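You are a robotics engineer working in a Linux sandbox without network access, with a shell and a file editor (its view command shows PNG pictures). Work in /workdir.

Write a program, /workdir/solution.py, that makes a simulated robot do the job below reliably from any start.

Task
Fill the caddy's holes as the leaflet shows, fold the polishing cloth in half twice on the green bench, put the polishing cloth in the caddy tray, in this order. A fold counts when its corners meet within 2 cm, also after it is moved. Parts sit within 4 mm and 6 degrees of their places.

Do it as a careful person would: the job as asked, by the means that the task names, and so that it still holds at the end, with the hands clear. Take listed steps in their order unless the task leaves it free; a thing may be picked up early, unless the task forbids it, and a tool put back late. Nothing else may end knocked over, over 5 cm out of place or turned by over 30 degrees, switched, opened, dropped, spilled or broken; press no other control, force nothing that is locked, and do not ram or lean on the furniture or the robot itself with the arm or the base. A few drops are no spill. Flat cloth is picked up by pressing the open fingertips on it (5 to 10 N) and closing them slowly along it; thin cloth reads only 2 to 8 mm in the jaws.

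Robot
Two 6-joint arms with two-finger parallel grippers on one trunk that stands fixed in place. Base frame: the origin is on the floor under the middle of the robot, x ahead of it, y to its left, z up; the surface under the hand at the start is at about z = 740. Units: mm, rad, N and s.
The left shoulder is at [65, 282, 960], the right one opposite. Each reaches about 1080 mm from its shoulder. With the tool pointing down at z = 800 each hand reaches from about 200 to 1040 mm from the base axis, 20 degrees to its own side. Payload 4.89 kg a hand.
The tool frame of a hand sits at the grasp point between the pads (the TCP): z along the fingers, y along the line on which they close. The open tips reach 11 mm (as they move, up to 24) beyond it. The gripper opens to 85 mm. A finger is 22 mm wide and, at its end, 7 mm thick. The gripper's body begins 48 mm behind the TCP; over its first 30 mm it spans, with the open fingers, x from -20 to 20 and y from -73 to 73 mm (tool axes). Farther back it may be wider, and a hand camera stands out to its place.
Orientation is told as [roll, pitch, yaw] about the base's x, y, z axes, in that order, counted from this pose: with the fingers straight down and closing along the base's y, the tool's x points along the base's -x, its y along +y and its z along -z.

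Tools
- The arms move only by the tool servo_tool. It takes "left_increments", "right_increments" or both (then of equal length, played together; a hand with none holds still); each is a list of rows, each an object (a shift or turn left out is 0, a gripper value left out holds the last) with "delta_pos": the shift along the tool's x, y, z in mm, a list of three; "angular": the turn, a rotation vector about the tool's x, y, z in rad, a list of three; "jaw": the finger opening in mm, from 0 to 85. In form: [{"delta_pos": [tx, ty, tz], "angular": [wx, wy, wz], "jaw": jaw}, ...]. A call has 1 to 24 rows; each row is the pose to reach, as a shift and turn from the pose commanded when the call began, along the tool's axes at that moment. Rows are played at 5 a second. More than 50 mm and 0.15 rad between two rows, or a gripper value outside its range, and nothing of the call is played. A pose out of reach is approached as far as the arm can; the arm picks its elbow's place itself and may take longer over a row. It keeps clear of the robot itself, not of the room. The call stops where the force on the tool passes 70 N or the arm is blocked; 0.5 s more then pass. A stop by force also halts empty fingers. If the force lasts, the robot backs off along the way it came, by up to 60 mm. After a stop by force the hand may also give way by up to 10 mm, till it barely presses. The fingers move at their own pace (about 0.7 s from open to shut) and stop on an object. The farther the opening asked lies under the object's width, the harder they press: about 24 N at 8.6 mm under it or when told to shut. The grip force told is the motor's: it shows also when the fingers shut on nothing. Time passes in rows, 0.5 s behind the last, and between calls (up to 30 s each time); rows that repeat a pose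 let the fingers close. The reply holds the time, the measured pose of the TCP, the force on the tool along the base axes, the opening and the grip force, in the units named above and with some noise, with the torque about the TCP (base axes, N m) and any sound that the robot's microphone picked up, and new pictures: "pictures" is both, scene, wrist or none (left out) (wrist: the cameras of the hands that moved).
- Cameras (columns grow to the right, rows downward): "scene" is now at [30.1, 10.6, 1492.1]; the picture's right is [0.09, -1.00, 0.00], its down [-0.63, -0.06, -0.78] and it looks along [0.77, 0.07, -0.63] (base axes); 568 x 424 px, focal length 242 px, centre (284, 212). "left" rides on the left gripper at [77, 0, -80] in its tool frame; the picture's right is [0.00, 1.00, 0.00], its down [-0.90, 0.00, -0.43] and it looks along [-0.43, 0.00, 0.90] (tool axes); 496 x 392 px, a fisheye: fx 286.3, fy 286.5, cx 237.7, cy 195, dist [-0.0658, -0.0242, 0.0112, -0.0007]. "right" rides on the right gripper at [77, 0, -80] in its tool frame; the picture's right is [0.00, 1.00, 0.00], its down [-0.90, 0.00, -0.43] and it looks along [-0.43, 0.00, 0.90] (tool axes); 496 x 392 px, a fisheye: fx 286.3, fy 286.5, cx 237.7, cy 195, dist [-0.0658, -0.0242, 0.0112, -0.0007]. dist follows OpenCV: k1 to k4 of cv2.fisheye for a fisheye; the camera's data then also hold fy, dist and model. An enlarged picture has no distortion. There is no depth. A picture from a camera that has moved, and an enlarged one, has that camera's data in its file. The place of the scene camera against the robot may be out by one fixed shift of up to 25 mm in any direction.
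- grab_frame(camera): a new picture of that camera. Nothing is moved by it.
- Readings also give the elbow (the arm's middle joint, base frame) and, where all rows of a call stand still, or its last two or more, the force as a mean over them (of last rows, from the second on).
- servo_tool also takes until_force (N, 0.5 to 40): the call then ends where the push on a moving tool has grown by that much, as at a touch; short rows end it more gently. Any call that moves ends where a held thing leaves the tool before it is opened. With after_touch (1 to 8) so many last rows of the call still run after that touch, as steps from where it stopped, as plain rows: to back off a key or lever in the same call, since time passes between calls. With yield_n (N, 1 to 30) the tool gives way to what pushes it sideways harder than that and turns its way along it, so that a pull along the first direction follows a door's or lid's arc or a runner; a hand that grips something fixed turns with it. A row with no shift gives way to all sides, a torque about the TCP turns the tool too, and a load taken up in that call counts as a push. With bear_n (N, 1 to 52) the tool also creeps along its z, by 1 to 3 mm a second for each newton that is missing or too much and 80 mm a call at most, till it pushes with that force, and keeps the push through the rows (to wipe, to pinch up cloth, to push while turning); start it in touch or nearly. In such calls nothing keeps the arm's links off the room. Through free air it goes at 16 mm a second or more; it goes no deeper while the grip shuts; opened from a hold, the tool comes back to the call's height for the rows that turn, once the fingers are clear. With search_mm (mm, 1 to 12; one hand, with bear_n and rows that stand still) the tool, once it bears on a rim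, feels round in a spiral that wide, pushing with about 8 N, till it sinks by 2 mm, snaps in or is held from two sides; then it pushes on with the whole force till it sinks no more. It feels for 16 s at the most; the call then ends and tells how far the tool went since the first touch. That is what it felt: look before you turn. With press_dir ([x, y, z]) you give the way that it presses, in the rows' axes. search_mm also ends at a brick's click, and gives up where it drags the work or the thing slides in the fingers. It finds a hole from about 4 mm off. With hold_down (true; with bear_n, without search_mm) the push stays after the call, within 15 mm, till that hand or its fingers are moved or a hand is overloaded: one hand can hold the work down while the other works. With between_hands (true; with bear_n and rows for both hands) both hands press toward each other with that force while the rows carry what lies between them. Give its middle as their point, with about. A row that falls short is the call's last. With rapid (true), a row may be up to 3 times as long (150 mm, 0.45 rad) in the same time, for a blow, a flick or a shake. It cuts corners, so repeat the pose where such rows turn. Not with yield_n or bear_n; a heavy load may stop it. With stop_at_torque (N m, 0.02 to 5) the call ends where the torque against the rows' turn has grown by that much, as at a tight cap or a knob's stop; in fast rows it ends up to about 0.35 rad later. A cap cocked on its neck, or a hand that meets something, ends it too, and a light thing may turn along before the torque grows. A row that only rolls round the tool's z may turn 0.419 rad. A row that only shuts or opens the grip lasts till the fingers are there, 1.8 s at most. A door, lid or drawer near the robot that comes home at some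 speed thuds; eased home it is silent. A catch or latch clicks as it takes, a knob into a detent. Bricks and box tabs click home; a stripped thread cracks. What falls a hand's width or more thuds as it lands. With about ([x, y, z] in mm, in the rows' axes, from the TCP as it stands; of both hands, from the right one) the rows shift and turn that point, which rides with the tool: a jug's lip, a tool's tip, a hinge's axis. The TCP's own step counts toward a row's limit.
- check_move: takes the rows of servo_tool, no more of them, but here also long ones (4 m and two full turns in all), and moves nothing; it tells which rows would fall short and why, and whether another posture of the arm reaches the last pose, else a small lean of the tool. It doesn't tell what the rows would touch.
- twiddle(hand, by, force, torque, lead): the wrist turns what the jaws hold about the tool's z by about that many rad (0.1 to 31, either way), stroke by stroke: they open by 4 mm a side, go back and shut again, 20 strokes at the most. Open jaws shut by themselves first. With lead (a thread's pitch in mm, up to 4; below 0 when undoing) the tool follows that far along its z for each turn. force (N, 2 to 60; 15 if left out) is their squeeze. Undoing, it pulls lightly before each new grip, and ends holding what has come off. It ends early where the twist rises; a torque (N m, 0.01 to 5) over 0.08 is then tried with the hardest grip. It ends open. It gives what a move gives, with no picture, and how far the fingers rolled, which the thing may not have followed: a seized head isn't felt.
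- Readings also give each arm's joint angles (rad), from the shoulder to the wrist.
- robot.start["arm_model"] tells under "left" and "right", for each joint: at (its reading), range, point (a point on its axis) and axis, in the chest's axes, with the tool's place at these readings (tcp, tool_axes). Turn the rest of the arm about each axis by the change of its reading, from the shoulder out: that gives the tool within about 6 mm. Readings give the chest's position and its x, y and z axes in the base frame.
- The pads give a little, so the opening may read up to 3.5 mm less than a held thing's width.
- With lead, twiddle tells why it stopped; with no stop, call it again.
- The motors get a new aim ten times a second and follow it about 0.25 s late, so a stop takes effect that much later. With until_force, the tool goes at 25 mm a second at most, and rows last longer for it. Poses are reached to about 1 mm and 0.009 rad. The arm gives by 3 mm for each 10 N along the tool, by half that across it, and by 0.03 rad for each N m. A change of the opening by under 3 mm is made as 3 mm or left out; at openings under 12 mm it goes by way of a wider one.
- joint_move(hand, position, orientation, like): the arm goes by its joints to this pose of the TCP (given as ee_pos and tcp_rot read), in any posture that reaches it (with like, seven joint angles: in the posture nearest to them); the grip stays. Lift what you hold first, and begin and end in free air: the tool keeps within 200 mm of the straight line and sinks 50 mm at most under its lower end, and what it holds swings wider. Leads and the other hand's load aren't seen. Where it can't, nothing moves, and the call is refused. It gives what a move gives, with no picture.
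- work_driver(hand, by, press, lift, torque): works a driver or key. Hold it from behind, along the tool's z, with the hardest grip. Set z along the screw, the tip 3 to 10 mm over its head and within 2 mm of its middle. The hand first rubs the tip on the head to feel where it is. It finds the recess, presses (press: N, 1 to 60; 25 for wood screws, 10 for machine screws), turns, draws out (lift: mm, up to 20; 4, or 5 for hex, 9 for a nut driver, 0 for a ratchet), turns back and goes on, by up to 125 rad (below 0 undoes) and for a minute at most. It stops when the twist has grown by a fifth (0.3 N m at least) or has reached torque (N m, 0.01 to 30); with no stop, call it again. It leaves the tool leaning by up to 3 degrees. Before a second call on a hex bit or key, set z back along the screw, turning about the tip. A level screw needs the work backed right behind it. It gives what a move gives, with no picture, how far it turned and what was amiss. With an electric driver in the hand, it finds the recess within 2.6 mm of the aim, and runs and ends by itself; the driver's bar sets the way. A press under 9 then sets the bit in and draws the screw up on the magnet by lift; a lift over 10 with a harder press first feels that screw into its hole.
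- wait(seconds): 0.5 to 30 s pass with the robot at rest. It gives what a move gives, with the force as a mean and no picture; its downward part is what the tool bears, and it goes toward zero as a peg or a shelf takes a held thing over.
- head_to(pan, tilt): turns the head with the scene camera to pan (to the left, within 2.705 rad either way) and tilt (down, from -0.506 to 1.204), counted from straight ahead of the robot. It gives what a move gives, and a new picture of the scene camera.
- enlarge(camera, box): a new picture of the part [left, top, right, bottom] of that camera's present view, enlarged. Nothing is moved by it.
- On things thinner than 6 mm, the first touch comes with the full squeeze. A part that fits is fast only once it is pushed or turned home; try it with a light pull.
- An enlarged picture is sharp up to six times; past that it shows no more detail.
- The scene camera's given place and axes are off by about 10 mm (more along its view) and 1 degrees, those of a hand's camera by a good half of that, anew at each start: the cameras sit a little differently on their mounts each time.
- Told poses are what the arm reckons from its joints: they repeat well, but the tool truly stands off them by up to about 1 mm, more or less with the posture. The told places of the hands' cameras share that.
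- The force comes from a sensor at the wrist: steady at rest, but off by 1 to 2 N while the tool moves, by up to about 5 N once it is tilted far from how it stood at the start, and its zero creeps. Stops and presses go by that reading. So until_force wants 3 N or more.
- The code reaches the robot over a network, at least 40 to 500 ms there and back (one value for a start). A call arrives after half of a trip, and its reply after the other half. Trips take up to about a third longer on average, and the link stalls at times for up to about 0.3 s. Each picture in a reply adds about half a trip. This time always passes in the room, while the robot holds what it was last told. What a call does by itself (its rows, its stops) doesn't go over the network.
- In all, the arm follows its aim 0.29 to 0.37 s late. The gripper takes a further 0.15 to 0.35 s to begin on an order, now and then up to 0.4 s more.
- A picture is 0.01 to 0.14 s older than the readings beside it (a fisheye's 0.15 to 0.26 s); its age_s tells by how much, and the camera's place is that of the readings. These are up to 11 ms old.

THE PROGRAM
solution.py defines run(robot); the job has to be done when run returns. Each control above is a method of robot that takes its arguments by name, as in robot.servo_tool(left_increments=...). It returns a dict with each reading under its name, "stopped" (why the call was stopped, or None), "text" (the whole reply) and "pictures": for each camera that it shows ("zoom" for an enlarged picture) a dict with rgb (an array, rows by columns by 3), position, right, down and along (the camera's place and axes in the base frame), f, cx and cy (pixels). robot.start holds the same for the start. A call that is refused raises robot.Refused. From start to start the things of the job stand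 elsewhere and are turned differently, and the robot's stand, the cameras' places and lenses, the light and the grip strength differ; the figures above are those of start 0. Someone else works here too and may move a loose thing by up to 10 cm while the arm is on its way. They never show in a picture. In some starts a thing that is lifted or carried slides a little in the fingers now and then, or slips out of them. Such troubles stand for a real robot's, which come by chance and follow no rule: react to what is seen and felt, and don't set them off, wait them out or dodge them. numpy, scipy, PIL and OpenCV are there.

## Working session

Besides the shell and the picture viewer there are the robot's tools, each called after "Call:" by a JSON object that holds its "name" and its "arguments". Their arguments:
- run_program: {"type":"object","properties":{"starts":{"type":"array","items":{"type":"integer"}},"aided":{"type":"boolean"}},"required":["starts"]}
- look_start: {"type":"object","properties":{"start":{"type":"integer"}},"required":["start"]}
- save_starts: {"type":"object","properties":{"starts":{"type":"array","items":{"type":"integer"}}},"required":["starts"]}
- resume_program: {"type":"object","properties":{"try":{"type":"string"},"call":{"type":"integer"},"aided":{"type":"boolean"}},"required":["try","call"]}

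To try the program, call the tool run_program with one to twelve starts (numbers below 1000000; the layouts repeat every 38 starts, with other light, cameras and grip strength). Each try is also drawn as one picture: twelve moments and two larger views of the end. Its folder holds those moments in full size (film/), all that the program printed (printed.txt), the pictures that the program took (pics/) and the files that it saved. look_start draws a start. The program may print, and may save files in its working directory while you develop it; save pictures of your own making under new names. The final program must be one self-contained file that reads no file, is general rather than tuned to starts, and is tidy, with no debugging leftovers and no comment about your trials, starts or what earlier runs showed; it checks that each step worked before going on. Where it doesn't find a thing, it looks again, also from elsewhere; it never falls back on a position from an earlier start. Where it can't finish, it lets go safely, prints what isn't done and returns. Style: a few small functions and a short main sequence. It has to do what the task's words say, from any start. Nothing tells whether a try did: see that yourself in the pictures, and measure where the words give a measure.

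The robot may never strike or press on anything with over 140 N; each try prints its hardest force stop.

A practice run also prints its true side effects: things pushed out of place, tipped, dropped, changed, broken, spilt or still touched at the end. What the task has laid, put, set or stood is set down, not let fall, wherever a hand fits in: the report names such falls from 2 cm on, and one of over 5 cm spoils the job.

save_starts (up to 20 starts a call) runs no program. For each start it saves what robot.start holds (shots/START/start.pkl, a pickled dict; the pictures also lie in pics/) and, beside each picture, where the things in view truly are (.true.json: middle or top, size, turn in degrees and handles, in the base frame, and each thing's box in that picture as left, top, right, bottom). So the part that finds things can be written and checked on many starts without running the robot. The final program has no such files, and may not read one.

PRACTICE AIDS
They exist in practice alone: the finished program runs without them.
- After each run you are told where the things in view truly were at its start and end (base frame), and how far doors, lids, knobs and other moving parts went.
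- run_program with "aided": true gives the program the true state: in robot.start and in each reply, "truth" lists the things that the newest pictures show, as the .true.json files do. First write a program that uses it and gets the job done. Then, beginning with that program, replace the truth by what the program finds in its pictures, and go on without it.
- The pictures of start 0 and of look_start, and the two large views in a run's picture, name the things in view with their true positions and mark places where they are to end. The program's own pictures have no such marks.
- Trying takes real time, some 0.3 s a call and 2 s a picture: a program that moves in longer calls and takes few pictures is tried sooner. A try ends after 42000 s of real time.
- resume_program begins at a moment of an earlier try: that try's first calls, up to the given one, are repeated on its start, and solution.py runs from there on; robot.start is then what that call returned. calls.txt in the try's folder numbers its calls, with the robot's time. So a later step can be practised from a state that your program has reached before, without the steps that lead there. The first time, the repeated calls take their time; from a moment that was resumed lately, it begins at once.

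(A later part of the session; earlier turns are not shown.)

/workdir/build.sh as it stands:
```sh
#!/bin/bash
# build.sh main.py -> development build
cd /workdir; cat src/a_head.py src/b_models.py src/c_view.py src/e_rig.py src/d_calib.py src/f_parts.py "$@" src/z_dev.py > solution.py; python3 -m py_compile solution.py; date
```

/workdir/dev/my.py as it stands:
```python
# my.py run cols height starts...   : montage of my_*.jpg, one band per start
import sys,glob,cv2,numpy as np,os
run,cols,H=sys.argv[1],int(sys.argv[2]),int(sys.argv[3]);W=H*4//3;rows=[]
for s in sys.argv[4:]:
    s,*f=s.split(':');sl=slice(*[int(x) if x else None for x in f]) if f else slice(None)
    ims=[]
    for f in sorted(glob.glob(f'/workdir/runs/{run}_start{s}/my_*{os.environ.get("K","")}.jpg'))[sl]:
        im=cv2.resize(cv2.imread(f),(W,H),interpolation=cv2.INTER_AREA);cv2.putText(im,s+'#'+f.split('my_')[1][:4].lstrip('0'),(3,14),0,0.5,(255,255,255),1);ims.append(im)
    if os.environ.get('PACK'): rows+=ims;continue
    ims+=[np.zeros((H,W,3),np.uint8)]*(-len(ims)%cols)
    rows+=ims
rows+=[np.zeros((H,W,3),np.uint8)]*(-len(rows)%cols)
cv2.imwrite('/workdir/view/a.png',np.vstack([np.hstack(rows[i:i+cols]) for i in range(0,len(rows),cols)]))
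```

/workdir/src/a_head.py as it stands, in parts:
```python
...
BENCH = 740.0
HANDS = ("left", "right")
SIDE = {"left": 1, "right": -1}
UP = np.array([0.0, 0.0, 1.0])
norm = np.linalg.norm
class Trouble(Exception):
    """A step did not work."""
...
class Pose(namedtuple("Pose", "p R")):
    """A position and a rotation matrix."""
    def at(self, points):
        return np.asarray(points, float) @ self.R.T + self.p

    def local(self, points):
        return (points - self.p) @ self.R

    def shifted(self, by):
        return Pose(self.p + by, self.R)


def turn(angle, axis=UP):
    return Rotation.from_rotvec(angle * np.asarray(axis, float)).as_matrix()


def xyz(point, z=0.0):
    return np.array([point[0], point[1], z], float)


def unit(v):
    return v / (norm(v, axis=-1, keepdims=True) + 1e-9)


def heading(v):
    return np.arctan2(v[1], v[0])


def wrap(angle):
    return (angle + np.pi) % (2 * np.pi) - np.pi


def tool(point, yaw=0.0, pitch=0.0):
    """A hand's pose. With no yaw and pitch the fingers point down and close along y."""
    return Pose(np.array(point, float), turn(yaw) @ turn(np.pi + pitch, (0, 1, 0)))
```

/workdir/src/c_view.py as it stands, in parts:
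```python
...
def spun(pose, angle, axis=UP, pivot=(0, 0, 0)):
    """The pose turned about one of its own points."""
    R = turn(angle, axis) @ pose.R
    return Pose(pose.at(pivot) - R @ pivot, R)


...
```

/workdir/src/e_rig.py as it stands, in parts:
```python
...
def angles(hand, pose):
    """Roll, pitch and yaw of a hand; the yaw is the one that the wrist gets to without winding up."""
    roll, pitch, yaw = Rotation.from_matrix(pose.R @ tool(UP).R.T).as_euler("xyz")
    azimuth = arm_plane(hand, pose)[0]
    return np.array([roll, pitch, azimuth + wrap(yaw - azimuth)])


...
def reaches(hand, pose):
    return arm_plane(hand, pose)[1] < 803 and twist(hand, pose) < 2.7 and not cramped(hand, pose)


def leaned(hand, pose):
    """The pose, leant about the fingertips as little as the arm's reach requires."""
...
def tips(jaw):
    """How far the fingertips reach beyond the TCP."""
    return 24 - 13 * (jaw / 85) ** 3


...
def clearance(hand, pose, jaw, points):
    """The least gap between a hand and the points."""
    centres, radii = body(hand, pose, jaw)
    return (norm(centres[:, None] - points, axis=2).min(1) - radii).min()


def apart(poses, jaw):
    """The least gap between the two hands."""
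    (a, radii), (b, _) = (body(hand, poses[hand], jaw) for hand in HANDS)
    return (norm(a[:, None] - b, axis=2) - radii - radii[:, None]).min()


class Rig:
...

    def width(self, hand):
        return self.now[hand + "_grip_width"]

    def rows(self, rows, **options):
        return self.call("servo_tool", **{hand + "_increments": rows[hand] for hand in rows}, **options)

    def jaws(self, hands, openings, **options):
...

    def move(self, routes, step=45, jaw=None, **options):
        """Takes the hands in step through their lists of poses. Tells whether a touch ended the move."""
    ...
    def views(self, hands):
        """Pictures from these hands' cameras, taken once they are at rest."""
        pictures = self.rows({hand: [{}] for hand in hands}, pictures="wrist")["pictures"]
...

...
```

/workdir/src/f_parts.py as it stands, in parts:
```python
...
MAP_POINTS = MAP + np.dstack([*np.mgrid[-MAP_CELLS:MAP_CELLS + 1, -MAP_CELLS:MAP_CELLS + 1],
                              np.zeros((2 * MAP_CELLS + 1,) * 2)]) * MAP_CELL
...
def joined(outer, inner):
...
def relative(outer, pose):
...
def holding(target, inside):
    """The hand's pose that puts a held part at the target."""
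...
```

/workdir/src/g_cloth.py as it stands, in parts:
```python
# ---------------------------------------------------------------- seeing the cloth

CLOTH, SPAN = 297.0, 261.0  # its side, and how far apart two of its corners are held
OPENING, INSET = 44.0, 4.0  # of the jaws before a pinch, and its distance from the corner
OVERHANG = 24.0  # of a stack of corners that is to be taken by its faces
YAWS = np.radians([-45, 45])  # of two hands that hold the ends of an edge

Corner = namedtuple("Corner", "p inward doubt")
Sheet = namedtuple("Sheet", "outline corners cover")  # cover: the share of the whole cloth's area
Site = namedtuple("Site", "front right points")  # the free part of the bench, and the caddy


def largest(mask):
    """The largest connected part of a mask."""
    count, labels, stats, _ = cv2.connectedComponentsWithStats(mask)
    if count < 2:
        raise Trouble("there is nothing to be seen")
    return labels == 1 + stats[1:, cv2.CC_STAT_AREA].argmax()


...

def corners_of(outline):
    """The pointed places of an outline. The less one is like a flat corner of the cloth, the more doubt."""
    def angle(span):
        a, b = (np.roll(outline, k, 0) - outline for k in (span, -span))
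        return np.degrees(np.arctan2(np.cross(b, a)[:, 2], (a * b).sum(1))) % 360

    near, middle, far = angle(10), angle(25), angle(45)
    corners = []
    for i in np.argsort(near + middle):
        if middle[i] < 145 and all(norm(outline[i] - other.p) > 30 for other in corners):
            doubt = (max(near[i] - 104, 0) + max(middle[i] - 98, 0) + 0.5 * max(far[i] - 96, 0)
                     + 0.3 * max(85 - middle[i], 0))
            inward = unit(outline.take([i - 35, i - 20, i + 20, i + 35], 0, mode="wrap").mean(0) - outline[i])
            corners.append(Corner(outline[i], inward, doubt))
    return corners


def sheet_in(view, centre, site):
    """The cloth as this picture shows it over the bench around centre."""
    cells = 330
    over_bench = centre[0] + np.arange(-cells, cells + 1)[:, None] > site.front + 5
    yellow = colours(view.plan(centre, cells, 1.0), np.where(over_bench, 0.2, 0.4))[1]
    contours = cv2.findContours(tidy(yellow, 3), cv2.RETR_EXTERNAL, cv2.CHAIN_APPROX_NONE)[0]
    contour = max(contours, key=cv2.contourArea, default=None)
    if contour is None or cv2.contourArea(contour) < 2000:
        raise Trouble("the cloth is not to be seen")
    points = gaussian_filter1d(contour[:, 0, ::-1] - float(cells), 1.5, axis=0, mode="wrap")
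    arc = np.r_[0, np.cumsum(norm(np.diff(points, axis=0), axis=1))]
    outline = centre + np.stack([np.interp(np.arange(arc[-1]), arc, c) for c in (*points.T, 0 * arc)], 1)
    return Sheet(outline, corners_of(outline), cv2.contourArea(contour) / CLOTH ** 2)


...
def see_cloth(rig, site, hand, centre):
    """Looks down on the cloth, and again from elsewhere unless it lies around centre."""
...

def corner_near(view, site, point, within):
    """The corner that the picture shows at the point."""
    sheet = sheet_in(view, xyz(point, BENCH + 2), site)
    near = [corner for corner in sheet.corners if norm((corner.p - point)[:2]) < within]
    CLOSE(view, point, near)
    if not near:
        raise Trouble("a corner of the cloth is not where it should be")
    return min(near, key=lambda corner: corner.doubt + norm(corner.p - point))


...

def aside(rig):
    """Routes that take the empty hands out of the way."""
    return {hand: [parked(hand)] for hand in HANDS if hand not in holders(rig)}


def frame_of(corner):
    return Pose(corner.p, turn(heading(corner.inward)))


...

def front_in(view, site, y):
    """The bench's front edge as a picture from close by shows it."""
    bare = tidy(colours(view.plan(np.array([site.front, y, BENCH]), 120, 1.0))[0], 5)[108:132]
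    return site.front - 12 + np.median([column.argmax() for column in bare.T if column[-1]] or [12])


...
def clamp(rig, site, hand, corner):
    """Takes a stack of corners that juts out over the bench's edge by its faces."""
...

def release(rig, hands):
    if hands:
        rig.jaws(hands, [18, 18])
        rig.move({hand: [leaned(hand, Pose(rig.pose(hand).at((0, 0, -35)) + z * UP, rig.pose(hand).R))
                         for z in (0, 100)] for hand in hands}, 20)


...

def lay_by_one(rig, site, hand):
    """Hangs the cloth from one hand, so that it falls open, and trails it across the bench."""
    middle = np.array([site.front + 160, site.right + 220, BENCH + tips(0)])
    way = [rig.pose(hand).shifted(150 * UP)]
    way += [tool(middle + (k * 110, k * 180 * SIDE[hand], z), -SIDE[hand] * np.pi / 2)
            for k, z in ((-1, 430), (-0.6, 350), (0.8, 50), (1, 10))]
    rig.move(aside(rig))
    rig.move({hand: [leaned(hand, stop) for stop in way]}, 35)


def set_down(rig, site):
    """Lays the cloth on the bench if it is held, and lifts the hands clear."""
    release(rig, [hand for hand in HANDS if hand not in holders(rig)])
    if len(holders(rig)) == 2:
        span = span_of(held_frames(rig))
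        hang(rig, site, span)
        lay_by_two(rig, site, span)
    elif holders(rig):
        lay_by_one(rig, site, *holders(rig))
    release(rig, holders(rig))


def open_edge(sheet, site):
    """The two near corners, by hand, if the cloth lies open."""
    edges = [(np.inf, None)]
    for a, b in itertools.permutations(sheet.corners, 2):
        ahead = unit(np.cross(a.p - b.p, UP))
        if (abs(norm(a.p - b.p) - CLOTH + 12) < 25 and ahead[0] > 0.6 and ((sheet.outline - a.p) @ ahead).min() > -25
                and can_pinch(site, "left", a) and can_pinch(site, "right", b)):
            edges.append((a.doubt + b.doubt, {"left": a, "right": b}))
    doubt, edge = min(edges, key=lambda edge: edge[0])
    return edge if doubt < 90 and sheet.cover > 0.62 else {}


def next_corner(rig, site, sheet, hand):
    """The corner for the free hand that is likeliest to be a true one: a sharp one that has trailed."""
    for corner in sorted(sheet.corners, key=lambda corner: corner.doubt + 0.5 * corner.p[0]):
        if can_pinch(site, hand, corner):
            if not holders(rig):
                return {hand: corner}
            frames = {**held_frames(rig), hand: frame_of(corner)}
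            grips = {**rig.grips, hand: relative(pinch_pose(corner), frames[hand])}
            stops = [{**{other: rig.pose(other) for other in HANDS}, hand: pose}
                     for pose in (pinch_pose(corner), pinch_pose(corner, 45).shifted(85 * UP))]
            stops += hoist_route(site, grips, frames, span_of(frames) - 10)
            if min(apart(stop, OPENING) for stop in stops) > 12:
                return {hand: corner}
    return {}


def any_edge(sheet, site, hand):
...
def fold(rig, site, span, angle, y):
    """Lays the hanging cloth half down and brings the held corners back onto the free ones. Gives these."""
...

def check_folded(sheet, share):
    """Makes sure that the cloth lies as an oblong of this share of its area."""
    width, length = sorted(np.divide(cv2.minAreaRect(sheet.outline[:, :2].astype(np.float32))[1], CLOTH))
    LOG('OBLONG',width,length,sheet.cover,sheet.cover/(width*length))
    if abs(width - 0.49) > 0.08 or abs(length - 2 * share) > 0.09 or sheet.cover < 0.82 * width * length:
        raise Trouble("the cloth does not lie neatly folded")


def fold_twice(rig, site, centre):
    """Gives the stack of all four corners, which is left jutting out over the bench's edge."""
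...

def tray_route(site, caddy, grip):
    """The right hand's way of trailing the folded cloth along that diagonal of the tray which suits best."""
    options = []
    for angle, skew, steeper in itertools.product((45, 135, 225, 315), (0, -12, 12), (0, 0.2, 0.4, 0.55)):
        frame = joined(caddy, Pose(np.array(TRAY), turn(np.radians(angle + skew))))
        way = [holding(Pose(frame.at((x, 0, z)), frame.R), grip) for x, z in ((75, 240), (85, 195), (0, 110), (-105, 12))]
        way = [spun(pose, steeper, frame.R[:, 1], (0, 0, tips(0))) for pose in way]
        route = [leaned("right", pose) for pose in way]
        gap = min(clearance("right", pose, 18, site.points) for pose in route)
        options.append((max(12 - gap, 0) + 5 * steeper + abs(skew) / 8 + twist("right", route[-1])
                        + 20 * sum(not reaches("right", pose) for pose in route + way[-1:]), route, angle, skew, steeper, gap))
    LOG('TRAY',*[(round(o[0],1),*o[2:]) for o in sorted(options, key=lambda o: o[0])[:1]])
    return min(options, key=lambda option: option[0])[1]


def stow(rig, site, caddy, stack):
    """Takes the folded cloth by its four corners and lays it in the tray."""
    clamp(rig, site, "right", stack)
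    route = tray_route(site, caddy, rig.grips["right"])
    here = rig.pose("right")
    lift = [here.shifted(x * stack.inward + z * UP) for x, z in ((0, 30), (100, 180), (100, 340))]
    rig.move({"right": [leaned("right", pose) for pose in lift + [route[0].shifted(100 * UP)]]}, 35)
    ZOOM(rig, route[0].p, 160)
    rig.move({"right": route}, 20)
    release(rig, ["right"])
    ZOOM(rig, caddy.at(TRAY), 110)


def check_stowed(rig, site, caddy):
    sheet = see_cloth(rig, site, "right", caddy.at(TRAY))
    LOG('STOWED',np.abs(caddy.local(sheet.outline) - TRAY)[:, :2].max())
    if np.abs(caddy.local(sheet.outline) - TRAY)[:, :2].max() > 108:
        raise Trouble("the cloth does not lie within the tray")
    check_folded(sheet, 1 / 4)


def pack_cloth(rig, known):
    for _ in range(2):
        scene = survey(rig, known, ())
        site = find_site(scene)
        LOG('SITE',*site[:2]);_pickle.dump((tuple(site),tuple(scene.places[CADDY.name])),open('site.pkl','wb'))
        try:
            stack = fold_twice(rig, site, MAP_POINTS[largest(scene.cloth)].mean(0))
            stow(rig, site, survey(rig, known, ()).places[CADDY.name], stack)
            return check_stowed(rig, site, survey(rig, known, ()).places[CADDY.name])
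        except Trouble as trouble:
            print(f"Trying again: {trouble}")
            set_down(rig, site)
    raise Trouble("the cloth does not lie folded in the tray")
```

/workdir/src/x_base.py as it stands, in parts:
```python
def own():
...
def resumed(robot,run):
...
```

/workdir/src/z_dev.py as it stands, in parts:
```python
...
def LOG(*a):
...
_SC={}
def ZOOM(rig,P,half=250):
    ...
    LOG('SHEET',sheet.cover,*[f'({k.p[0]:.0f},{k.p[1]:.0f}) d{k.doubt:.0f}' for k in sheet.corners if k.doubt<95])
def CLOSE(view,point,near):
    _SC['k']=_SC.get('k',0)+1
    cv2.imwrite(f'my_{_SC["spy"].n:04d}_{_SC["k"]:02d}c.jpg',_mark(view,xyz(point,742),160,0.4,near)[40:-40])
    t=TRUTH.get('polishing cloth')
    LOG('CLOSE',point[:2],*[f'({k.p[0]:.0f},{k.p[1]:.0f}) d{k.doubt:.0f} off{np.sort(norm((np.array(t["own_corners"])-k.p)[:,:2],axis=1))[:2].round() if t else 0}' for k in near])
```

View /workdir/view/a.png

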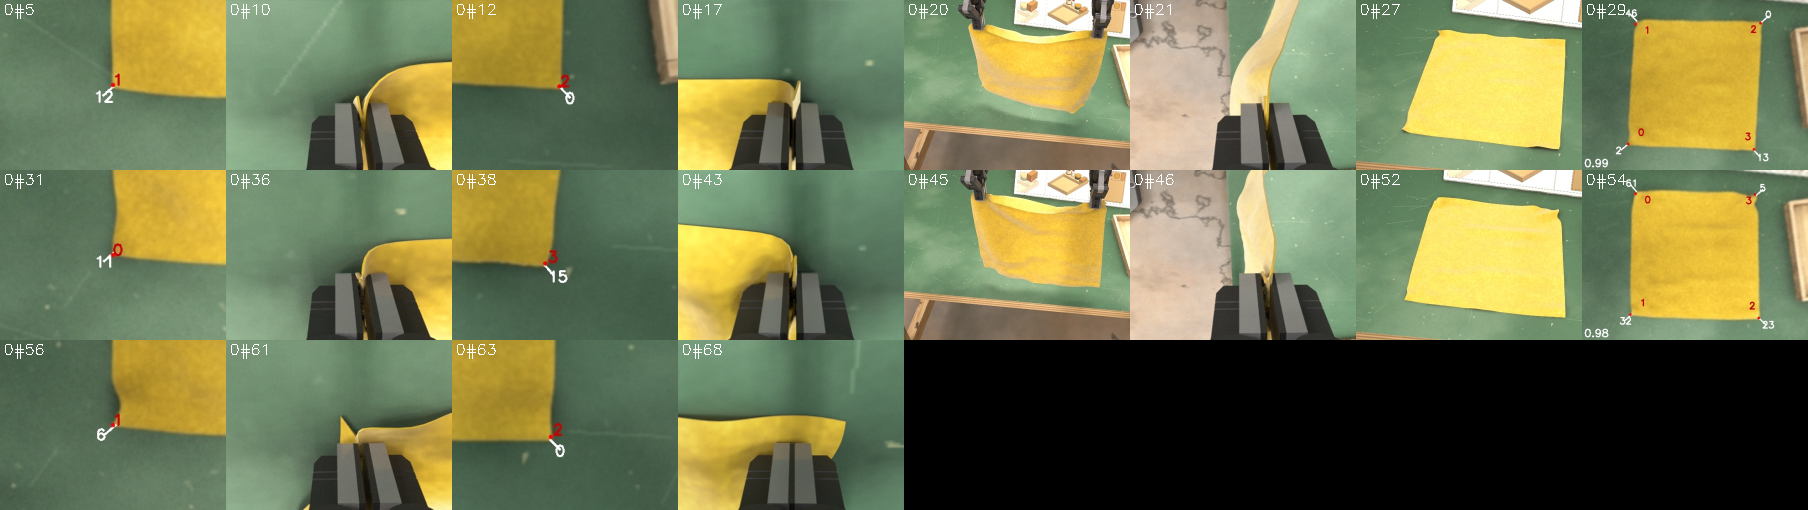

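```bash
cd /workdir && python3 - <<'E'
s=open('src/g_cloth.py').read()
def cut(a,b):
    i=s.index(a);j=s.index(b,i) if b else len(s);return s[i:j]
head='''# ---------------------------------------------------------------- seeing the cloth

CLOTH = 297.0  # its side
HEM = 28  # an edge is held this far from its corner
OVERHANG = 24.0  # of a stack of corners that is to be taken by its faces

# hems: where the left hand and the right would hold the corner's edges, with x into the cloth
Corner = namedtuple("Corner", "p inward doubt hems", defaults=(0, None))
Sheet = namedtuple("Sheet", "outline corners cover")  # cover: the share of the whole cloth's area
Site = namedtuple("Site", "front right points")  # the free part of the bench, and the caddy


'''+cut('def largest','def corners_of')+'''def corner_at(outline, i, doubt):
    def around(*steps):
        return outline.take(np.add(i, steps), 0, mode="wrap")

    hems = {}
    for hand, side in SIDE.items():
        before, spot, after = around(side * HEM - 16, side * HEM, side * HEM + 16)
        hems[hand] = Pose(spot, turn(heading(after - before) + np.pi / 2))
    return Corner(outline[i], unit(around(-35, -20, 20, 35).mean(0) - outline[i]), doubt, hems)


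'''+cut('def corners_of','            inward = unit(')+'''            corners.append(corner_at(outline, i, doubt))
    return corners


'''+cut('def sheet_in','def corner_near')+'''def corner_near(sheet, point, within):
    near = [corner for corner in sheet.corners if norm((corner.p - point)[:2]) < within]
    CLOSE(point, near)
    if not near:
        raise Trouble("a corner of the cloth is not where it should be")
    return min(near, key=lambda corner: corner.doubt + norm(corner.p - point))


def corner_in(view, site, point, within):
    return corner_near(sheet_in(view, xyz(point, BENCH + 2), site), point, within)


def is_oblong(sheet, width, length):
    """Whether the cloth lies as a neat oblong; its sides are given as shares of the cloth's."""
    sides = np.sort(cv2.minAreaRect(sheet.outline[:, :2].astype(np.float32))[1]) / CLOTH
    LOG('OBLONG',*sides,sheet.cover,sheet.cover/sides.prod())
    return np.abs(sides - (width, length)).max() < 0.08 and sheet.cover > 0.88 * sides.prod()


# ---------------------------------------------------------------- taking hold of the cloth

# drift: how far the hand moves along its y for each mm by which the jaws close
Pinch = namedtuple("Pinch", "pose opening drift")
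TIP = np.array([0, 0, tips(0)])


def holders(rig):
    return [hand for hand in HANDS if 0.7 < rig.width(hand) < 12]


'''+cut('def aside','def frame_of')+'''def behind(corner, inset, height=3):
    """The pose of a hand over a corner's bisector, closing across it."""
    return tool(xyz(corner.p + inset * corner.inward, BENCH + height) + TIP, heading(corner.inward))


def tip_pinch(corner, deeper=0):
    """Takes just the tip, and so a single corner even from a heap."""
    return Pinch(behind(corner, 4 + deeper), 44, 0)


def hem_pinch(hand, corner, deeper=0):
    """Rucks up the edge beside a corner against the inner finger, which stands still.
    Held so, the cloth hangs flat."""
    hem = corner.hems[hand]
    yaw = heading(hem.R[:, 0]) - SIDE[hand] * np.pi / 2
    return Pinch(tool(hem.at((16 + deeper / 2, 0, 1)) + TIP, yaw), 31 + deeper / 2, SIDE[hand] / 2)


def can_pinch(site, hand, pinch):
    return (reaches(hand, pinch.pose.shifted(20 * UP)) and pinch.pose.p[0] > site.front + 24
            and clearance(hand, pinch.pose, pinch.opening, site.points) > 4)


def close_look(rig, site, hand, corner):
    """Brings the hand's camera right over a corner, and gives the corner as it shows from there."""
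    rig.move({**{other: route * 2 for other, route in aside(rig).items()},
              hand: [leaned(hand, behind(corner, 45, height)) for height in (170, 85)]})
    return corner_in(rig.view(hand), site, corner.p, 25)


def pinch_up(rig, site, hand, corner, by_hem):
    """Presses the open fingertips on a corner and closes them slowly; deeper, if that misses.
    Gives the corner as it showed from close by."""
    for deeper in (0, 7, 14):
        corner = close_look(rig, site, hand, corner) if corner.doubt < np.inf else corner
        pose, opening, drift = hem_pinch(hand, corner, deeper) if by_hem else tip_pinch(corner, deeper)
        rig.move({hand: [leaned(hand, pose.shifted(30 * UP))]}, 20, jaw=opening)
        rig.move({hand: [pose]}, 5, until_force=6)
        for _ in range(5):
            width = rig.width(hand)
            closing = [{"jaw": float(jaw), "delta_pos": [0, drift * (width - jaw), 0]}
                       for jaw in [*np.arange(width - 4, 2, -4), 0, 0, 0, 0]]
            if not rig.rows({hand: [{}] * 4 + closing}, bear_n=7)["stopped"]:
                break
        rig.grips[hand] = relative(rig.pose(hand), corner.hems[hand])
        rig.rows({hand: [{"delta_pos": [0, 0, -5]}] * 2})
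        if hand in holders(rig):
            return corner
    raise Trouble("the fingers have missed the cloth")


def slide_out(rig, site, corners, angle=0.0):
    """Presses the fingertips on the cloth behind these corners and slides it, turning it by the angle,
    till the nearest one juts out over the bench's edge. Gives that one."""
    nearest = min(corners.values(), key=lambda corner: corner.p[0])
    shift = np.array([site.front - OVERHANG - nearest.p[0], 0, 0])
    rig.move({hand: [leaned(hand, behind(corner, 58, height)) for height in (60, 11)]
              for hand, corner in corners.items()}, 20, jaw=18)
    rig.rows({hand: [{}] * 6 for hand in corners}, bear_n=5)
    rig.move({hand: [spun(rig.pose(hand), angle, UP, rig.pose(hand).local(nearest.p)).shifted(shift)]
              for hand in corners}, 6, bear_n=5)
    rig.move({hand: [leaned(hand, rig.pose(hand).shifted(100 * UP))] for hand in corners}, 25)
    return Corner(nearest.p + shift, turn(angle) @ nearest.inward)


'''+cut('def front_in','def release').replace('frame_of(corner)','Pose(corner.p, turn(heading(corner.inward)))')+'''def release(rig, hands, opening=30):
    if hands:
        rig.jaws(hands, [opening] * 2)
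        rig.move({hand: [leaned(hand, Pose(rig.pose(hand).at((0, 0, -35)) + z * UP, rig.pose(hand).R))
                         for z in (0, 100)] for hand in hands}, 20)


# ---------------------------------------------------------------- spreading the cloth

def span_of(poses):
    return norm(poses["left"].at(TIP) - poses["right"].at(TIP))


def abreast(centre, span, angle, yaws=None):
    """Both hands' poses, with the fingertips span apart on a line square to the heading angle."""
    across = turn(angle)[:, 1] * span / 2
    yaws = angle + np.radians([-90, 90]) if yaws is None else yaws
    return {hand: leaned(hand, tool(centre + side * across + TIP, yaw)) for (hand, side), yaw in zip(SIDE.items(), yaws)}


def together(stops):
    return {hand: [stop[hand] for stop in stops] for hand in stops[0]}


def hoist_route(site, poses, span):
    """The way up to where the cloth hangs free, on which the hands keep their distance."""
    left, right = (poses[hand].at(TIP) for hand in HANDS)
    start = np.r_[(left + right) / 2 + 110 * UP, wrap(heading(left - right) - np.pi / 2),
                  [angles(hand, poses[hand])[2] for hand in HANDS]]
    end = np.r_[site.front + 25, site.right + 160, BENCH + CLOTH + 30, np.radians([0, -90, 90])]
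    return [abreast(q[:3], span, q[3], q[4:]) for q in np.linspace(start, end, 5)]


def walk(rig, frame, span, way, step=30, **options):
    """Takes the fingertips abreast through the (x, z) of a frame."""
    stops = [abreast(frame.at((x, 0, z)), span, heading(frame.R[:, 0])) for x, z in way]
    return rig.move(together(stops), step, **options)


def hang(rig, site, wanted=0):
    """Hangs the cloth from both hands, which part to the wanted span if it allows. Gives the span."""
    span = min(span_of(rig.poses()) - 6, 335)
    rig.move(together(hoist_route(site, rig.poses(), span)), 35)
    if span < wanted:
        middle = Pose(np.mean([pose.at(TIP) for pose in rig.poses().values()], 0), np.eye(3))
        taut = walk(rig, middle, wanted, [(0, 0)], 2, until_force=3)
        span = span_of(rig.poses()) - 12 * taut
        LOG('SPAN',span,taut)
    ZOOM(rig, (site.front + 20, site.right + 165, BENCH + 170), 190)
    return span


def lay_by_two(rig, site, span):
    """Lowers the cloth before the bench and draws it up over the edge, so that its lowest corners trail."""
    frame = Pose(np.array([site.front, site.right + max(span / 2, 150), BENCH]), np.eye(3))
    end = 325 if span < CLOTH else 265
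    walk(rig, frame, span, ((-80, CLOTH + 20), (-80, 150), (end - 140, 150), (end, 10)))


'''+cut('def lay_by_one','def set_down')+'''def set_down(rig, site):
    """Lays the cloth on the bench if it is held up, and lifts the hands clear."""
    release(rig, [hand for hand in HANDS if hand not in holders(rig) or rig.pose(hand).p[2] < BENCH + 60])
    if len(holders(rig)) == 2:
        lay_by_two(rig, site, hang(rig, site))
    elif holders(rig):
        lay_by_one(rig, site, *holders(rig))
    release(rig, holders(rig))


def open_edge(sheet, site):
    """The two near corners, by hand, if the cloth lies more or less open."""
    edges = [(np.inf, {})]
    for a, b in itertools.permutations(sheet.corners, 2):
        edge, ahead = {"left": a, "right": b}, unit(np.cross(a.p - b.p, UP))
        short = abs(CLOTH - norm(a.p - b.p))
        if (sheet.cover > 0.62 and short < 70 and ahead[0] > 0.5 and ((sheet.outline - a.p) @ ahead).min() > -35
                and all(can_pinch(site, hand, hem_pinch(hand, edge[hand])) for hand in HANDS)):
            edges.append((a.doubt + b.doubt + 2 * short, edge))
    return min(edges, key=lambda edge: edge[0])[1]


def next_corner(rig, site, sheet, hand):
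    """The corner for the free hand that is likeliest to be a true one: a sharp one that has trailed.
    For a first hold, any place of the outline will do at a pinch."""
    corners = sorted(sheet.corners, key=lambda corner: corner.doubt + 0.5 * corner.p[0])
    if not holders(rig):
        corners += [corner_at(sheet.outline, i, np.inf) for i in range(0, len(sheet.outline), 20)]
    for corner in corners:
        pinch = tip_pinch(corner)
        stops = [{**rig.poses(), hand: pose} for pose in (pinch.pose, behind(corner, 45, 85))]
        stops += hoist_route(site, stops[0], span_of(stops[0]) - 6)
        if can_pinch(site, hand, pinch) and (not holders(rig) or min(apart(stop, pinch.opening) for stop in stops) > 12):
            return corner
    if not holders(rig):
        raise Trouble("the cloth is out of reach")


def spread(rig, site, centre):
    """Works hand over hand, each time keeping the surer corner and taking the one that trails, till
    the cloth is open. Then lays it out by an edge till it lies flat. Ends with both hands on an edge."""
    hand, doubts = "left" if centre[1] > -60 else "right", {}
    for _ in range(12):
        sheet = see_cloth(rig, site, hand, centre)
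        if edge := open_edge(sheet, site):
            release(rig, holders(rig))
            for hand, corner in edge.items():
                pinch_up(rig, site, hand, corner, by_hem=True)
            if is_oblong(sheet, 1, 1) and sheet.cover > 0.92:
                return
            lay_by_two(rig, site, hang(rig, site))
            release(rig, HANDS)
        else:
            if corner := next_corner(rig, site, sheet, hand):
                doubts[hand] = pinch_up(rig, site, hand, corner, by_hem=False).doubt
            if len(holders(rig)) == 2:
                lay_by_two(rig, site, hang(rig, site, CLOTH - 42))
                keeper, loser = sorted(HANDS, key=doubts.get)
                doubts[keeper] += 20
                release(rig, [loser])
            else:
                lay_by_one(rig, site, *holders(rig))
        hand, centre = "right" if "left" in holders(rig) else "left", (site.front + 180, site.right + 190)
    raise Trouble("the cloth does not come to lie flat")


# ---------------------------------------------------------------- folding the cloth

def free_end(rig, site, frame, within):
    """The two corners of the laid end, by hand, and the frame that lies between them."""
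    free = {hand: corner_in(view, site, frame.at((0, SIDE[hand] * CLOTH / 2, 0)), within)
            for hand, view in zip(HANDS, rig.views(HANDS))}
    LOG('FREE',*[frame.local(c.p) for c in free.values()])
    edge = free["left"].p - free["right"].p
    if abs(norm(edge) - CLOTH) > 20:
        raise Trouble("the cloth's free end does not lie flat")
    return free, Pose(xyz(free["right"].p + edge / 2, BENCH), turn(heading(edge) - np.pi / 2))


def first_fold(rig, site):
    """Draws the hanging cloth half onto the bench, aslant, and lays the held corners on the free ones.
    Gives these."""
    span = hang(rig, site)
    frame = Pose(np.array([site.front + 100, site.right + 205, BENCH]), turn(-np.pi / 6))
    walk(rig, frame, span, ((-230, CLOTH), (-230, 200), (50, 200), (140, 125), (110, 120), (85, 80)), 25)
    ZOOM(rig, frame.at((60, 0, 20)), 150)
    frame = free_end(rig, site, frame, 60)[1]
    walk(rig, frame, span, [(62, 45)], 15)
    free = free_end(rig, site, frame, 25)[0]
    rig.move({hand: [leaned(hand, holding(Pose(free[hand].hems[hand].p + z * UP, frame.R), rig.grips[hand]))
                     for z in (25, 7)] for hand in HANDS}, 12)
    release(rig, HANDS)
    ZOOM(rig, frame.at((60, 0, 0)), 130)
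    return free


def arch(start, end):
    """The poses on which the fingertips carry an edge over a fold."""
    rotation = Rotation.from_matrix(end.R @ start.R.T).as_rotvec()
    way = end.at(TIP) - start.at(TIP)
    for share in np.linspace(0, 1, 13)[1:]:
        R = turn(share, rotation) @ start.R
        along, up = share / 2 + (1 - np.cos(np.pi * share)) / 4, 0.4 * np.sin(np.pi * share)
        yield Pose(start.at(TIP) + along * way + up * norm(way) * UP - R @ TIP, R)


def second_fold(rig, site, ends):
    """Turns the right end of the folded cloth over onto the left one. Gives the stack of all four corners."""
    clamp(rig, site, "left", slide_out(rig, site, ends))
    held, length = joined(rig.pose("left"), rig.grips["left"]), ends["left"].p - ends["right"].p
    width = np.cross(length, UP) / 2
    sheet = see_cloth(rig, site, "right", held.p + (length + width) / 2)
    if not is_oblong(sheet, 0.5, 1):
        raise Trouble("the first fold is not neat")
    crease, stack, far = (corner_near(sheet, held.p + way, 45) for way in (width, length, length + width))
    pinch_up(rig, site, "right", crease, by_hem=True)
    along = heading(stack.p - held.p)
    flipped = turn(np.pi, turn(along)[:, 1]) @ rig.pose("left").R * (1, -1, 1) * ((1,), (1,), (-1,))
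    brink = turn(np.pi, turn(along)[:, 1]) @ xyz(rig.pose("left").at(TIP) - held.p)
    goals = {"left": Pose(xyz(stack.p + brink, BENCH + 17) - flipped @ TIP, flipped),
             "right": tool(far.hems["left"].p + turn(along) @ (6 - abs(rig.grips["right"].p[1]), 0, 12) + TIP, along + np.pi / 2)}
    rig.move({hand: [leaned(hand, pose) for pose in arch(rig.pose(hand), goals[hand])] for hand in HANDS}, 20)
    ZOOM(rig, stack.p + 100 * stack.inward, 110)
    release(rig, ["right"])
    ZOOM(rig, stack.p + 100 * stack.inward, 110)
    release(rig, ["left"], 15)
    ZOOM(rig, stack.p + 100 * stack.inward, 110)
    sheet = see_cloth(rig, site, "left", stack.p + 100 * stack.inward)
    if not is_oblong(sheet, 0.5, 0.5):
        raise Trouble("the second fold is not neat")
    return corner_near(sheet, stack.p, 30)


# ---------------------------------------------------------------- stowing the cloth

'''+cut('def tray_route','def stow').replace('(-105, 12)','(-92, 12)')+'''def stow(rig, site, caddy, stack):
    """Takes the folded cloth by its four corners and lays it in the tray."""
    stack = slide_out(rig, site, {"left": stack}, wrap(-0.2 - heading(stack.inward)))
'''+cut('    clamp(rig, site, "right", stack)','def check_stowed').replace('release(rig, ["right"])','release(rig, ["right"], 18)')+cut('def check_stowed','    check_folded(sheet')+'''    if not is_oblong(sheet, 0.5, 0.5):
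        raise Trouble("the cloth has not stayed folded")


'''+cut('def pack_cloth',None).replace('''            stack = fold_twice(rig, site, MAP_POINTS[largest(scene.cloth)].mean(0))
''','''            spread(rig, site, MAP_POINTS[largest(scene.cloth)].mean(0))
            stack = second_fold(rig, site, first_fold(rig, site))
''')
open('src/g_cloth.py','w').write(head)
s=open('src/e_rig.py').read()
s=s.replace('''    def width(self, hand):''','''    def poses(self):
        return {hand: self.pose(hand) for hand in HANDS}

    def width(self, hand):''')
open('src/e_rig.py','w').write(s)
s=open('src/z_dev.py').read()
s=s.replace("def CLOSE(view,point,near):\n","def CLOSE(point,near):\n    view=_SC['v'][0]\n")
open('src/z_dev.py','w').write(s)
E
cat > src/x1.py <<'E'
RUN='050_start0'
def run(robot):
    rig,site,caddy=resumed(robot,RUN)
    release(rig,holders(rig))
    spread(rig,site,own().mean(0))
    stack=second_fold(rig,site,first_fold(rig,site))
    stow(rig,site,caddy,stack);check_stowed(rig,site,caddy)
E
./build.sh src/g_cloth.py src/x_base.py src/x1.py
```

```text
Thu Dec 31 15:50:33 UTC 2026
```

Call:
{"name": "resume_program", "arguments": {"try": "050_start0", "call": 161, "aided": true}}

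```text
start 0: the program ran to its end; ended at 600 s after 106 calls; force stops 0; side effects: none; picture: runs/057_start0/film.png
truly, at the start (base frame, mm): polishing caddy middle [767.0, -276.0, 754.0], turned -172.0 degrees; shellac bottle middle [718.0, -39.0, 798.0], turned -84.0 degrees; oil dropper middle [851.0, 420.0, 791.0], turned -8.0 degrees; beeswax jar middle [902.0, 326.0, 767.0], turned -168.0 degrees; cork block middle [847.0, 226.0, 762.0], turned -57.0 degrees; polishing cloth middle [637.0, 325.0, 760.0], its own corners [[568.0, 421.0, 741.0], [669.0, 353.0, 741.0], [614.0, 224.0, 741.0], [697.0, 249.0, 746.0]], 18% lying open; green bench top [878.0, 80.0, 740.0], turned -90.0 degrees; caddy tray top [761.0, -238.0, 746.0], turned -172.0 degrees
truly, at the end (base frame, mm): polishing caddy middle [767.0, -276.0, 754.0], turned -172.0 degrees; shellac bottle middle [860.0, -374.0, 804.0], turned -106.0 degrees; oil dropper middle [813.0, -380.0, 797.0], turned -79.0 degrees; beeswax jar middle [757.0, -387.0, 773.0], turned 140.0 degrees; cork block middle [699.0, -395.0, 768.0], turned -172.0 degrees; polishing cloth middle [760.0, -232.0, 750.0], its own corners [[802.0, -151.0, 749.0], [803.0, -148.0, 747.0], [804.0, -139.0, 755.0], [821.0, -153.0, 747.0]], 28% lying open; green bench top [878.0, 80.0, 740.0], turned -90.0 degrees; caddy tray top [761.0, -238.0, 746.0], turned -172.0 degrees
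real 592
```

```bash
cd /workdir && K='[sz]' A=40 ./zl.sh 6 210 120 0 | grep -v "until_f"
```

```text
057_start0
   T [[544,241,1068],[577,232,815],[579,-56,806],[539,-37,1068]]
  #41 L24 [664 249 963] a-120 w2.0 R24 [553 55 964] a60 w2.0 
   T [[675,280,941],[525,326,734],[519,39,678],[532,41,940]]
  #42 L12 [755 198 843] a-120 w2.0 R12 [643 3.6 843] a60 w2.0 
   T [[765,229,821],[649,287,741],[509,35,727],[622,-11,820]]
CLOSE [700 270] (652,284) d40 off[  4. 126.]
CLOSE [551  13] (516,29) d17 off[ 10. 113.]
FREE [-48 135   2. ] [ -38 -153    2. ]
  #45 L6 [691 225 809] a-118 w2.0 R6 [587 28 809] a62 w2.0 
   T [[701,257,787],[649,287,741],[509,35,727],[567,12,786]]
   T [[701,256,786],[649,287,741],[509,35,727],[567,12,786]]
CLOSE [653 287] (650,285) d27 off[ 2. 59.]
CLOSE [514  25. ] (515,29) d14 off[ 8. 55.]
FREE [ -2.4 144   2. ] [  -1.5 -144    2. ]
  #47 L6 [659 248 772] a-118 w2.0 R6 [552 41 772] a62 w2.0 
   T [[668,280,750],[649,287,741],[509,35,727],[532,26,749]]
  #48 L2 [659 248 772] a-118 w30 R2 [552 41 772] a62 w30 
   T [[661,283,747],[648,287,741],[508,35,727],[522,27,743]]
  #49 L8 [659 248 907] a-118 w30 R8 [551 42 907] a62 w30 
  #51 L9 [665 228 773] a-75 w18 R9 [570 48 774] a19 w18 
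   T [[656,283,747],[647,288,741],[508,35,727],[522,27,743]]
  #52 L6 [665 228 766] a-75 F[-0.3 0.3 4.5] w18 R6 [570 48 765] a19 F[-0.1 -0.5 4.8] w18 {'bear_n': 5}
   T [[653,284,751],[647,288,741],[505,36,728],[517,30,744]]
  #53 L3 [653 228 766] a-75 F[1.8 0.3 4.7] w18 R3 [558 48 766] a19 F[1.5 -0.5 3.5] w18 {'bear_n': 5}
   T [[641,283,753],[638,288,741],[497,34,724],[505,30,743]]
  #54 L5 [652 229 864] a-75 w18 R5 [557 47 863] a19 w18 
   T [[640,285,749],[636,289,741],[501,35,716],[505,30,737]]
  #55 L16 [545 43 849] a19 w18 R16 [537 -520 1119] a0 w18 
CLOSE [502.   29] (502,29) d23 off[3. 6.]
FRONT 528 526
  #58 L21 [509 102 840] [ 52   0 -90] w39 
  #59 L4 [510 103 761] [ 52   0 -90] w39 
  #60 L2 [520 103 763] [ 52   0 -90] w39 
   T [[640,285,749],[636,289,741],[503,34,716],[505,30,736]]
  #61 L9 [520 38 763] [ 52   0 -90] w39 
   T [[638,284,749],[634,288,741],[516,20,740],[507,27,749]]
  #62 L2 [511 38 757] [ 52   0 -90] w15 
   T [[638,284,749],[634,288,741],[516,21,745],[505,27,755]]
  #63 L1 [507 38 760] [ 52   0 -90] w2.6 
   T [[637,282,749],[633,286,741],[516,21,752],[505,27,762]]
  #64 L2 [506 38 760] [ 52   0 -90] w2.6 
  #65 R15 [610 109 1171] a34 w18 
SHEET 0.47 (513,22) d10 (606,-39) d11 (759,220) d14 (516,53) d53 (632,285) d50
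OBLONG 0.51 1.03 0.47 0.91
CLOSE [629 -37] (606,-39) d11 off[108. 120.]
CLOSE [636 285] (632,285) d50 off[1. 6.]
CLOSE [764 217] (759,220) d14 off[137. 142.]
  #67 R11 [595 6.7 849] a103 w18 
CLOSE [605 -39. ] (605,-36) d6 off[106. 118.]
  #69 R6 [588 -9.0 795] a151 w31 
   T [[637,282,748],[633,286,741],[516,21,752],[505,27,762]]
  #71 R15 [595 4.3 765] a151 F[-0.8 -1.8 7.1] w4.3 {'bear_n': 7}
   T [[637,281,749],[632,285,741],[516,21,752],[505,27,762]]
  #72 R2 [595 4.1 767] a151 w4.3 
  #73 L24 [579 167 867] [ -6 -32 -21] w2.3 R24 [664 119 868] a152 w4.3 
   T [[640,284,748],[635,288,741],[599,158,867],[587,165,874]]
  #74 L20 [631 272 770] [-52   0  35] w3.6 R20 [718 214 777] a153 w5.3 
   T [[640,288,749],[635,287,741],[652,274,764],[644,277,765]]
  #76 R2 [716 217 777] [ -2  -1 153] w30 
   T [[635,294,746],[629,293,741],[648,279,762],[641,280,764]]
  #77 R8 [719 209 913] [ -6   3 153] w30 
   T [[635,294,745],[629,293,741],[648,279,762],[641,280,764]]
  #79 L2 [628 276 768] [-52   0  35] w15 
   T [[633,295,743],[629,294,741],[650,279,771],[638,288,763]]
  #80 L8 [612 298 890] [-52   0  35] w15 
   T [[632,295,745],[629,294,741],[643,294,772],[640,300,744]]
  #82 L21 [716 179 1168] [ 0 11 -9] w15 R21 [541 -519 1118] a0 w30 
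SHEET 0.26 (554,182) d16 (685,109) d17 (638,301) d39 (748,246) d51 (752,215) d90
OBLONG 0.52 0.53 0.26 0.93
CLOSE [631 285] (638,301) d39 off[2. 8.]
  #84 L21 [649 243 775] a-78 w18 
   T [[632,295,745],[629,294,741],[642,296,771],[644,304,744]]
  #85 L6 [650 244 767] a-78 F[-0.8 0.3 6.0] w18 {'bear_n': 5}
   T [[632,295,743],[629,294,741],[633,306,758],[648,306,742]]
  #86 L18 [559 289 767] a-11 F[1.9 -0.4 4.4] w18 {'bear_n': 5}
   T [[506,295,742],[510,291,730],[495,300,757],[502,313,739]]
  #87 L5 [558 289 864] a-11 w18 
   T [[506,294,739],[510,292,730],[494,299,755],[502,313,737]]
  #88 L21 [540 518 1120] a0 w18 R21 [543 292 851] a-11 w30 
CLOSE [502. 301.] (502,312) d45 off[ 1. 15.]
FRONT 527 526
  #91 R20 [508 239 840] [-52   0  90] w39 
  #92 R4 [509 240 762] [-51   0  90] w39 
  #93 R2 [519 240 763] [-52   0  90] w39 
  #94 R9 [518 304 762] [-52   0  90] w39 
   T [[506,296,748],[508,296,746],[500,302,765],[504,318,749]]
  #95 R2 [511 304 757] [-51   0  90] w15 
   T [[507,295,753],[509,295,751],[503,301,770],[504,317,755]]
  #96 R1 [505 305 760] [-52   0  90] w3.6 
   T [[507,295,759],[508,295,757],[492,296,771],[504,316,761]]
  #97 R2 [506 305 760] [-52   0  90] w3.6 
   T [[507,295,759],[509,295,757],[493,296,771],[504,316,761]]
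TRAY ((2.7),45,0,0.4,(14))
  #98 R24 [669 -107 1105] [-37  -4  15] w2.6 
   T [[660,-111,1102],[662,-111,1101],[656,-101,1118],[679,-103,1107]]
  #99 R6 [701 -303 1109] [-30  -6 -22] w2.6 
   T [[691,-300,1106],[693,-302,1105],[692,-291,1123],[711,-306,1112]]
   T [[691,-300,1106],[694,-301,1105],[693,-291,1123],[711,-306,1112]]
  #101 R22 [802 -171 782] [-30  -6 -22] w2.6 
   T [[792,-169,778],[794,-170,777],[793,-160,796],[811,-174,785]]
  #102 R2 [801 -171 782] [-30  -6 -22] w18 
   T [[794,-164,776],[796,-164,774],[792,-161,794],[814,-168,782]]
  #103 R8 [805 -154 912] [-30  -6 -22] w18 
   T [[802,-151,749],[803,-148,747],[804,-139,755],[821,-153,747]]
  #105 L9 [539 520 1120] a0 w18 R9 [777 -236 1171] [0 6 4] w18 
SHEET 0.28 (666,-182) d15 (804,-136) d27 (712,-325) d22 (853,-275) d38
STOWED 94
OBLONG 0.54 0.54 0.28 0.94
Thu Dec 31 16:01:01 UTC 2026
```

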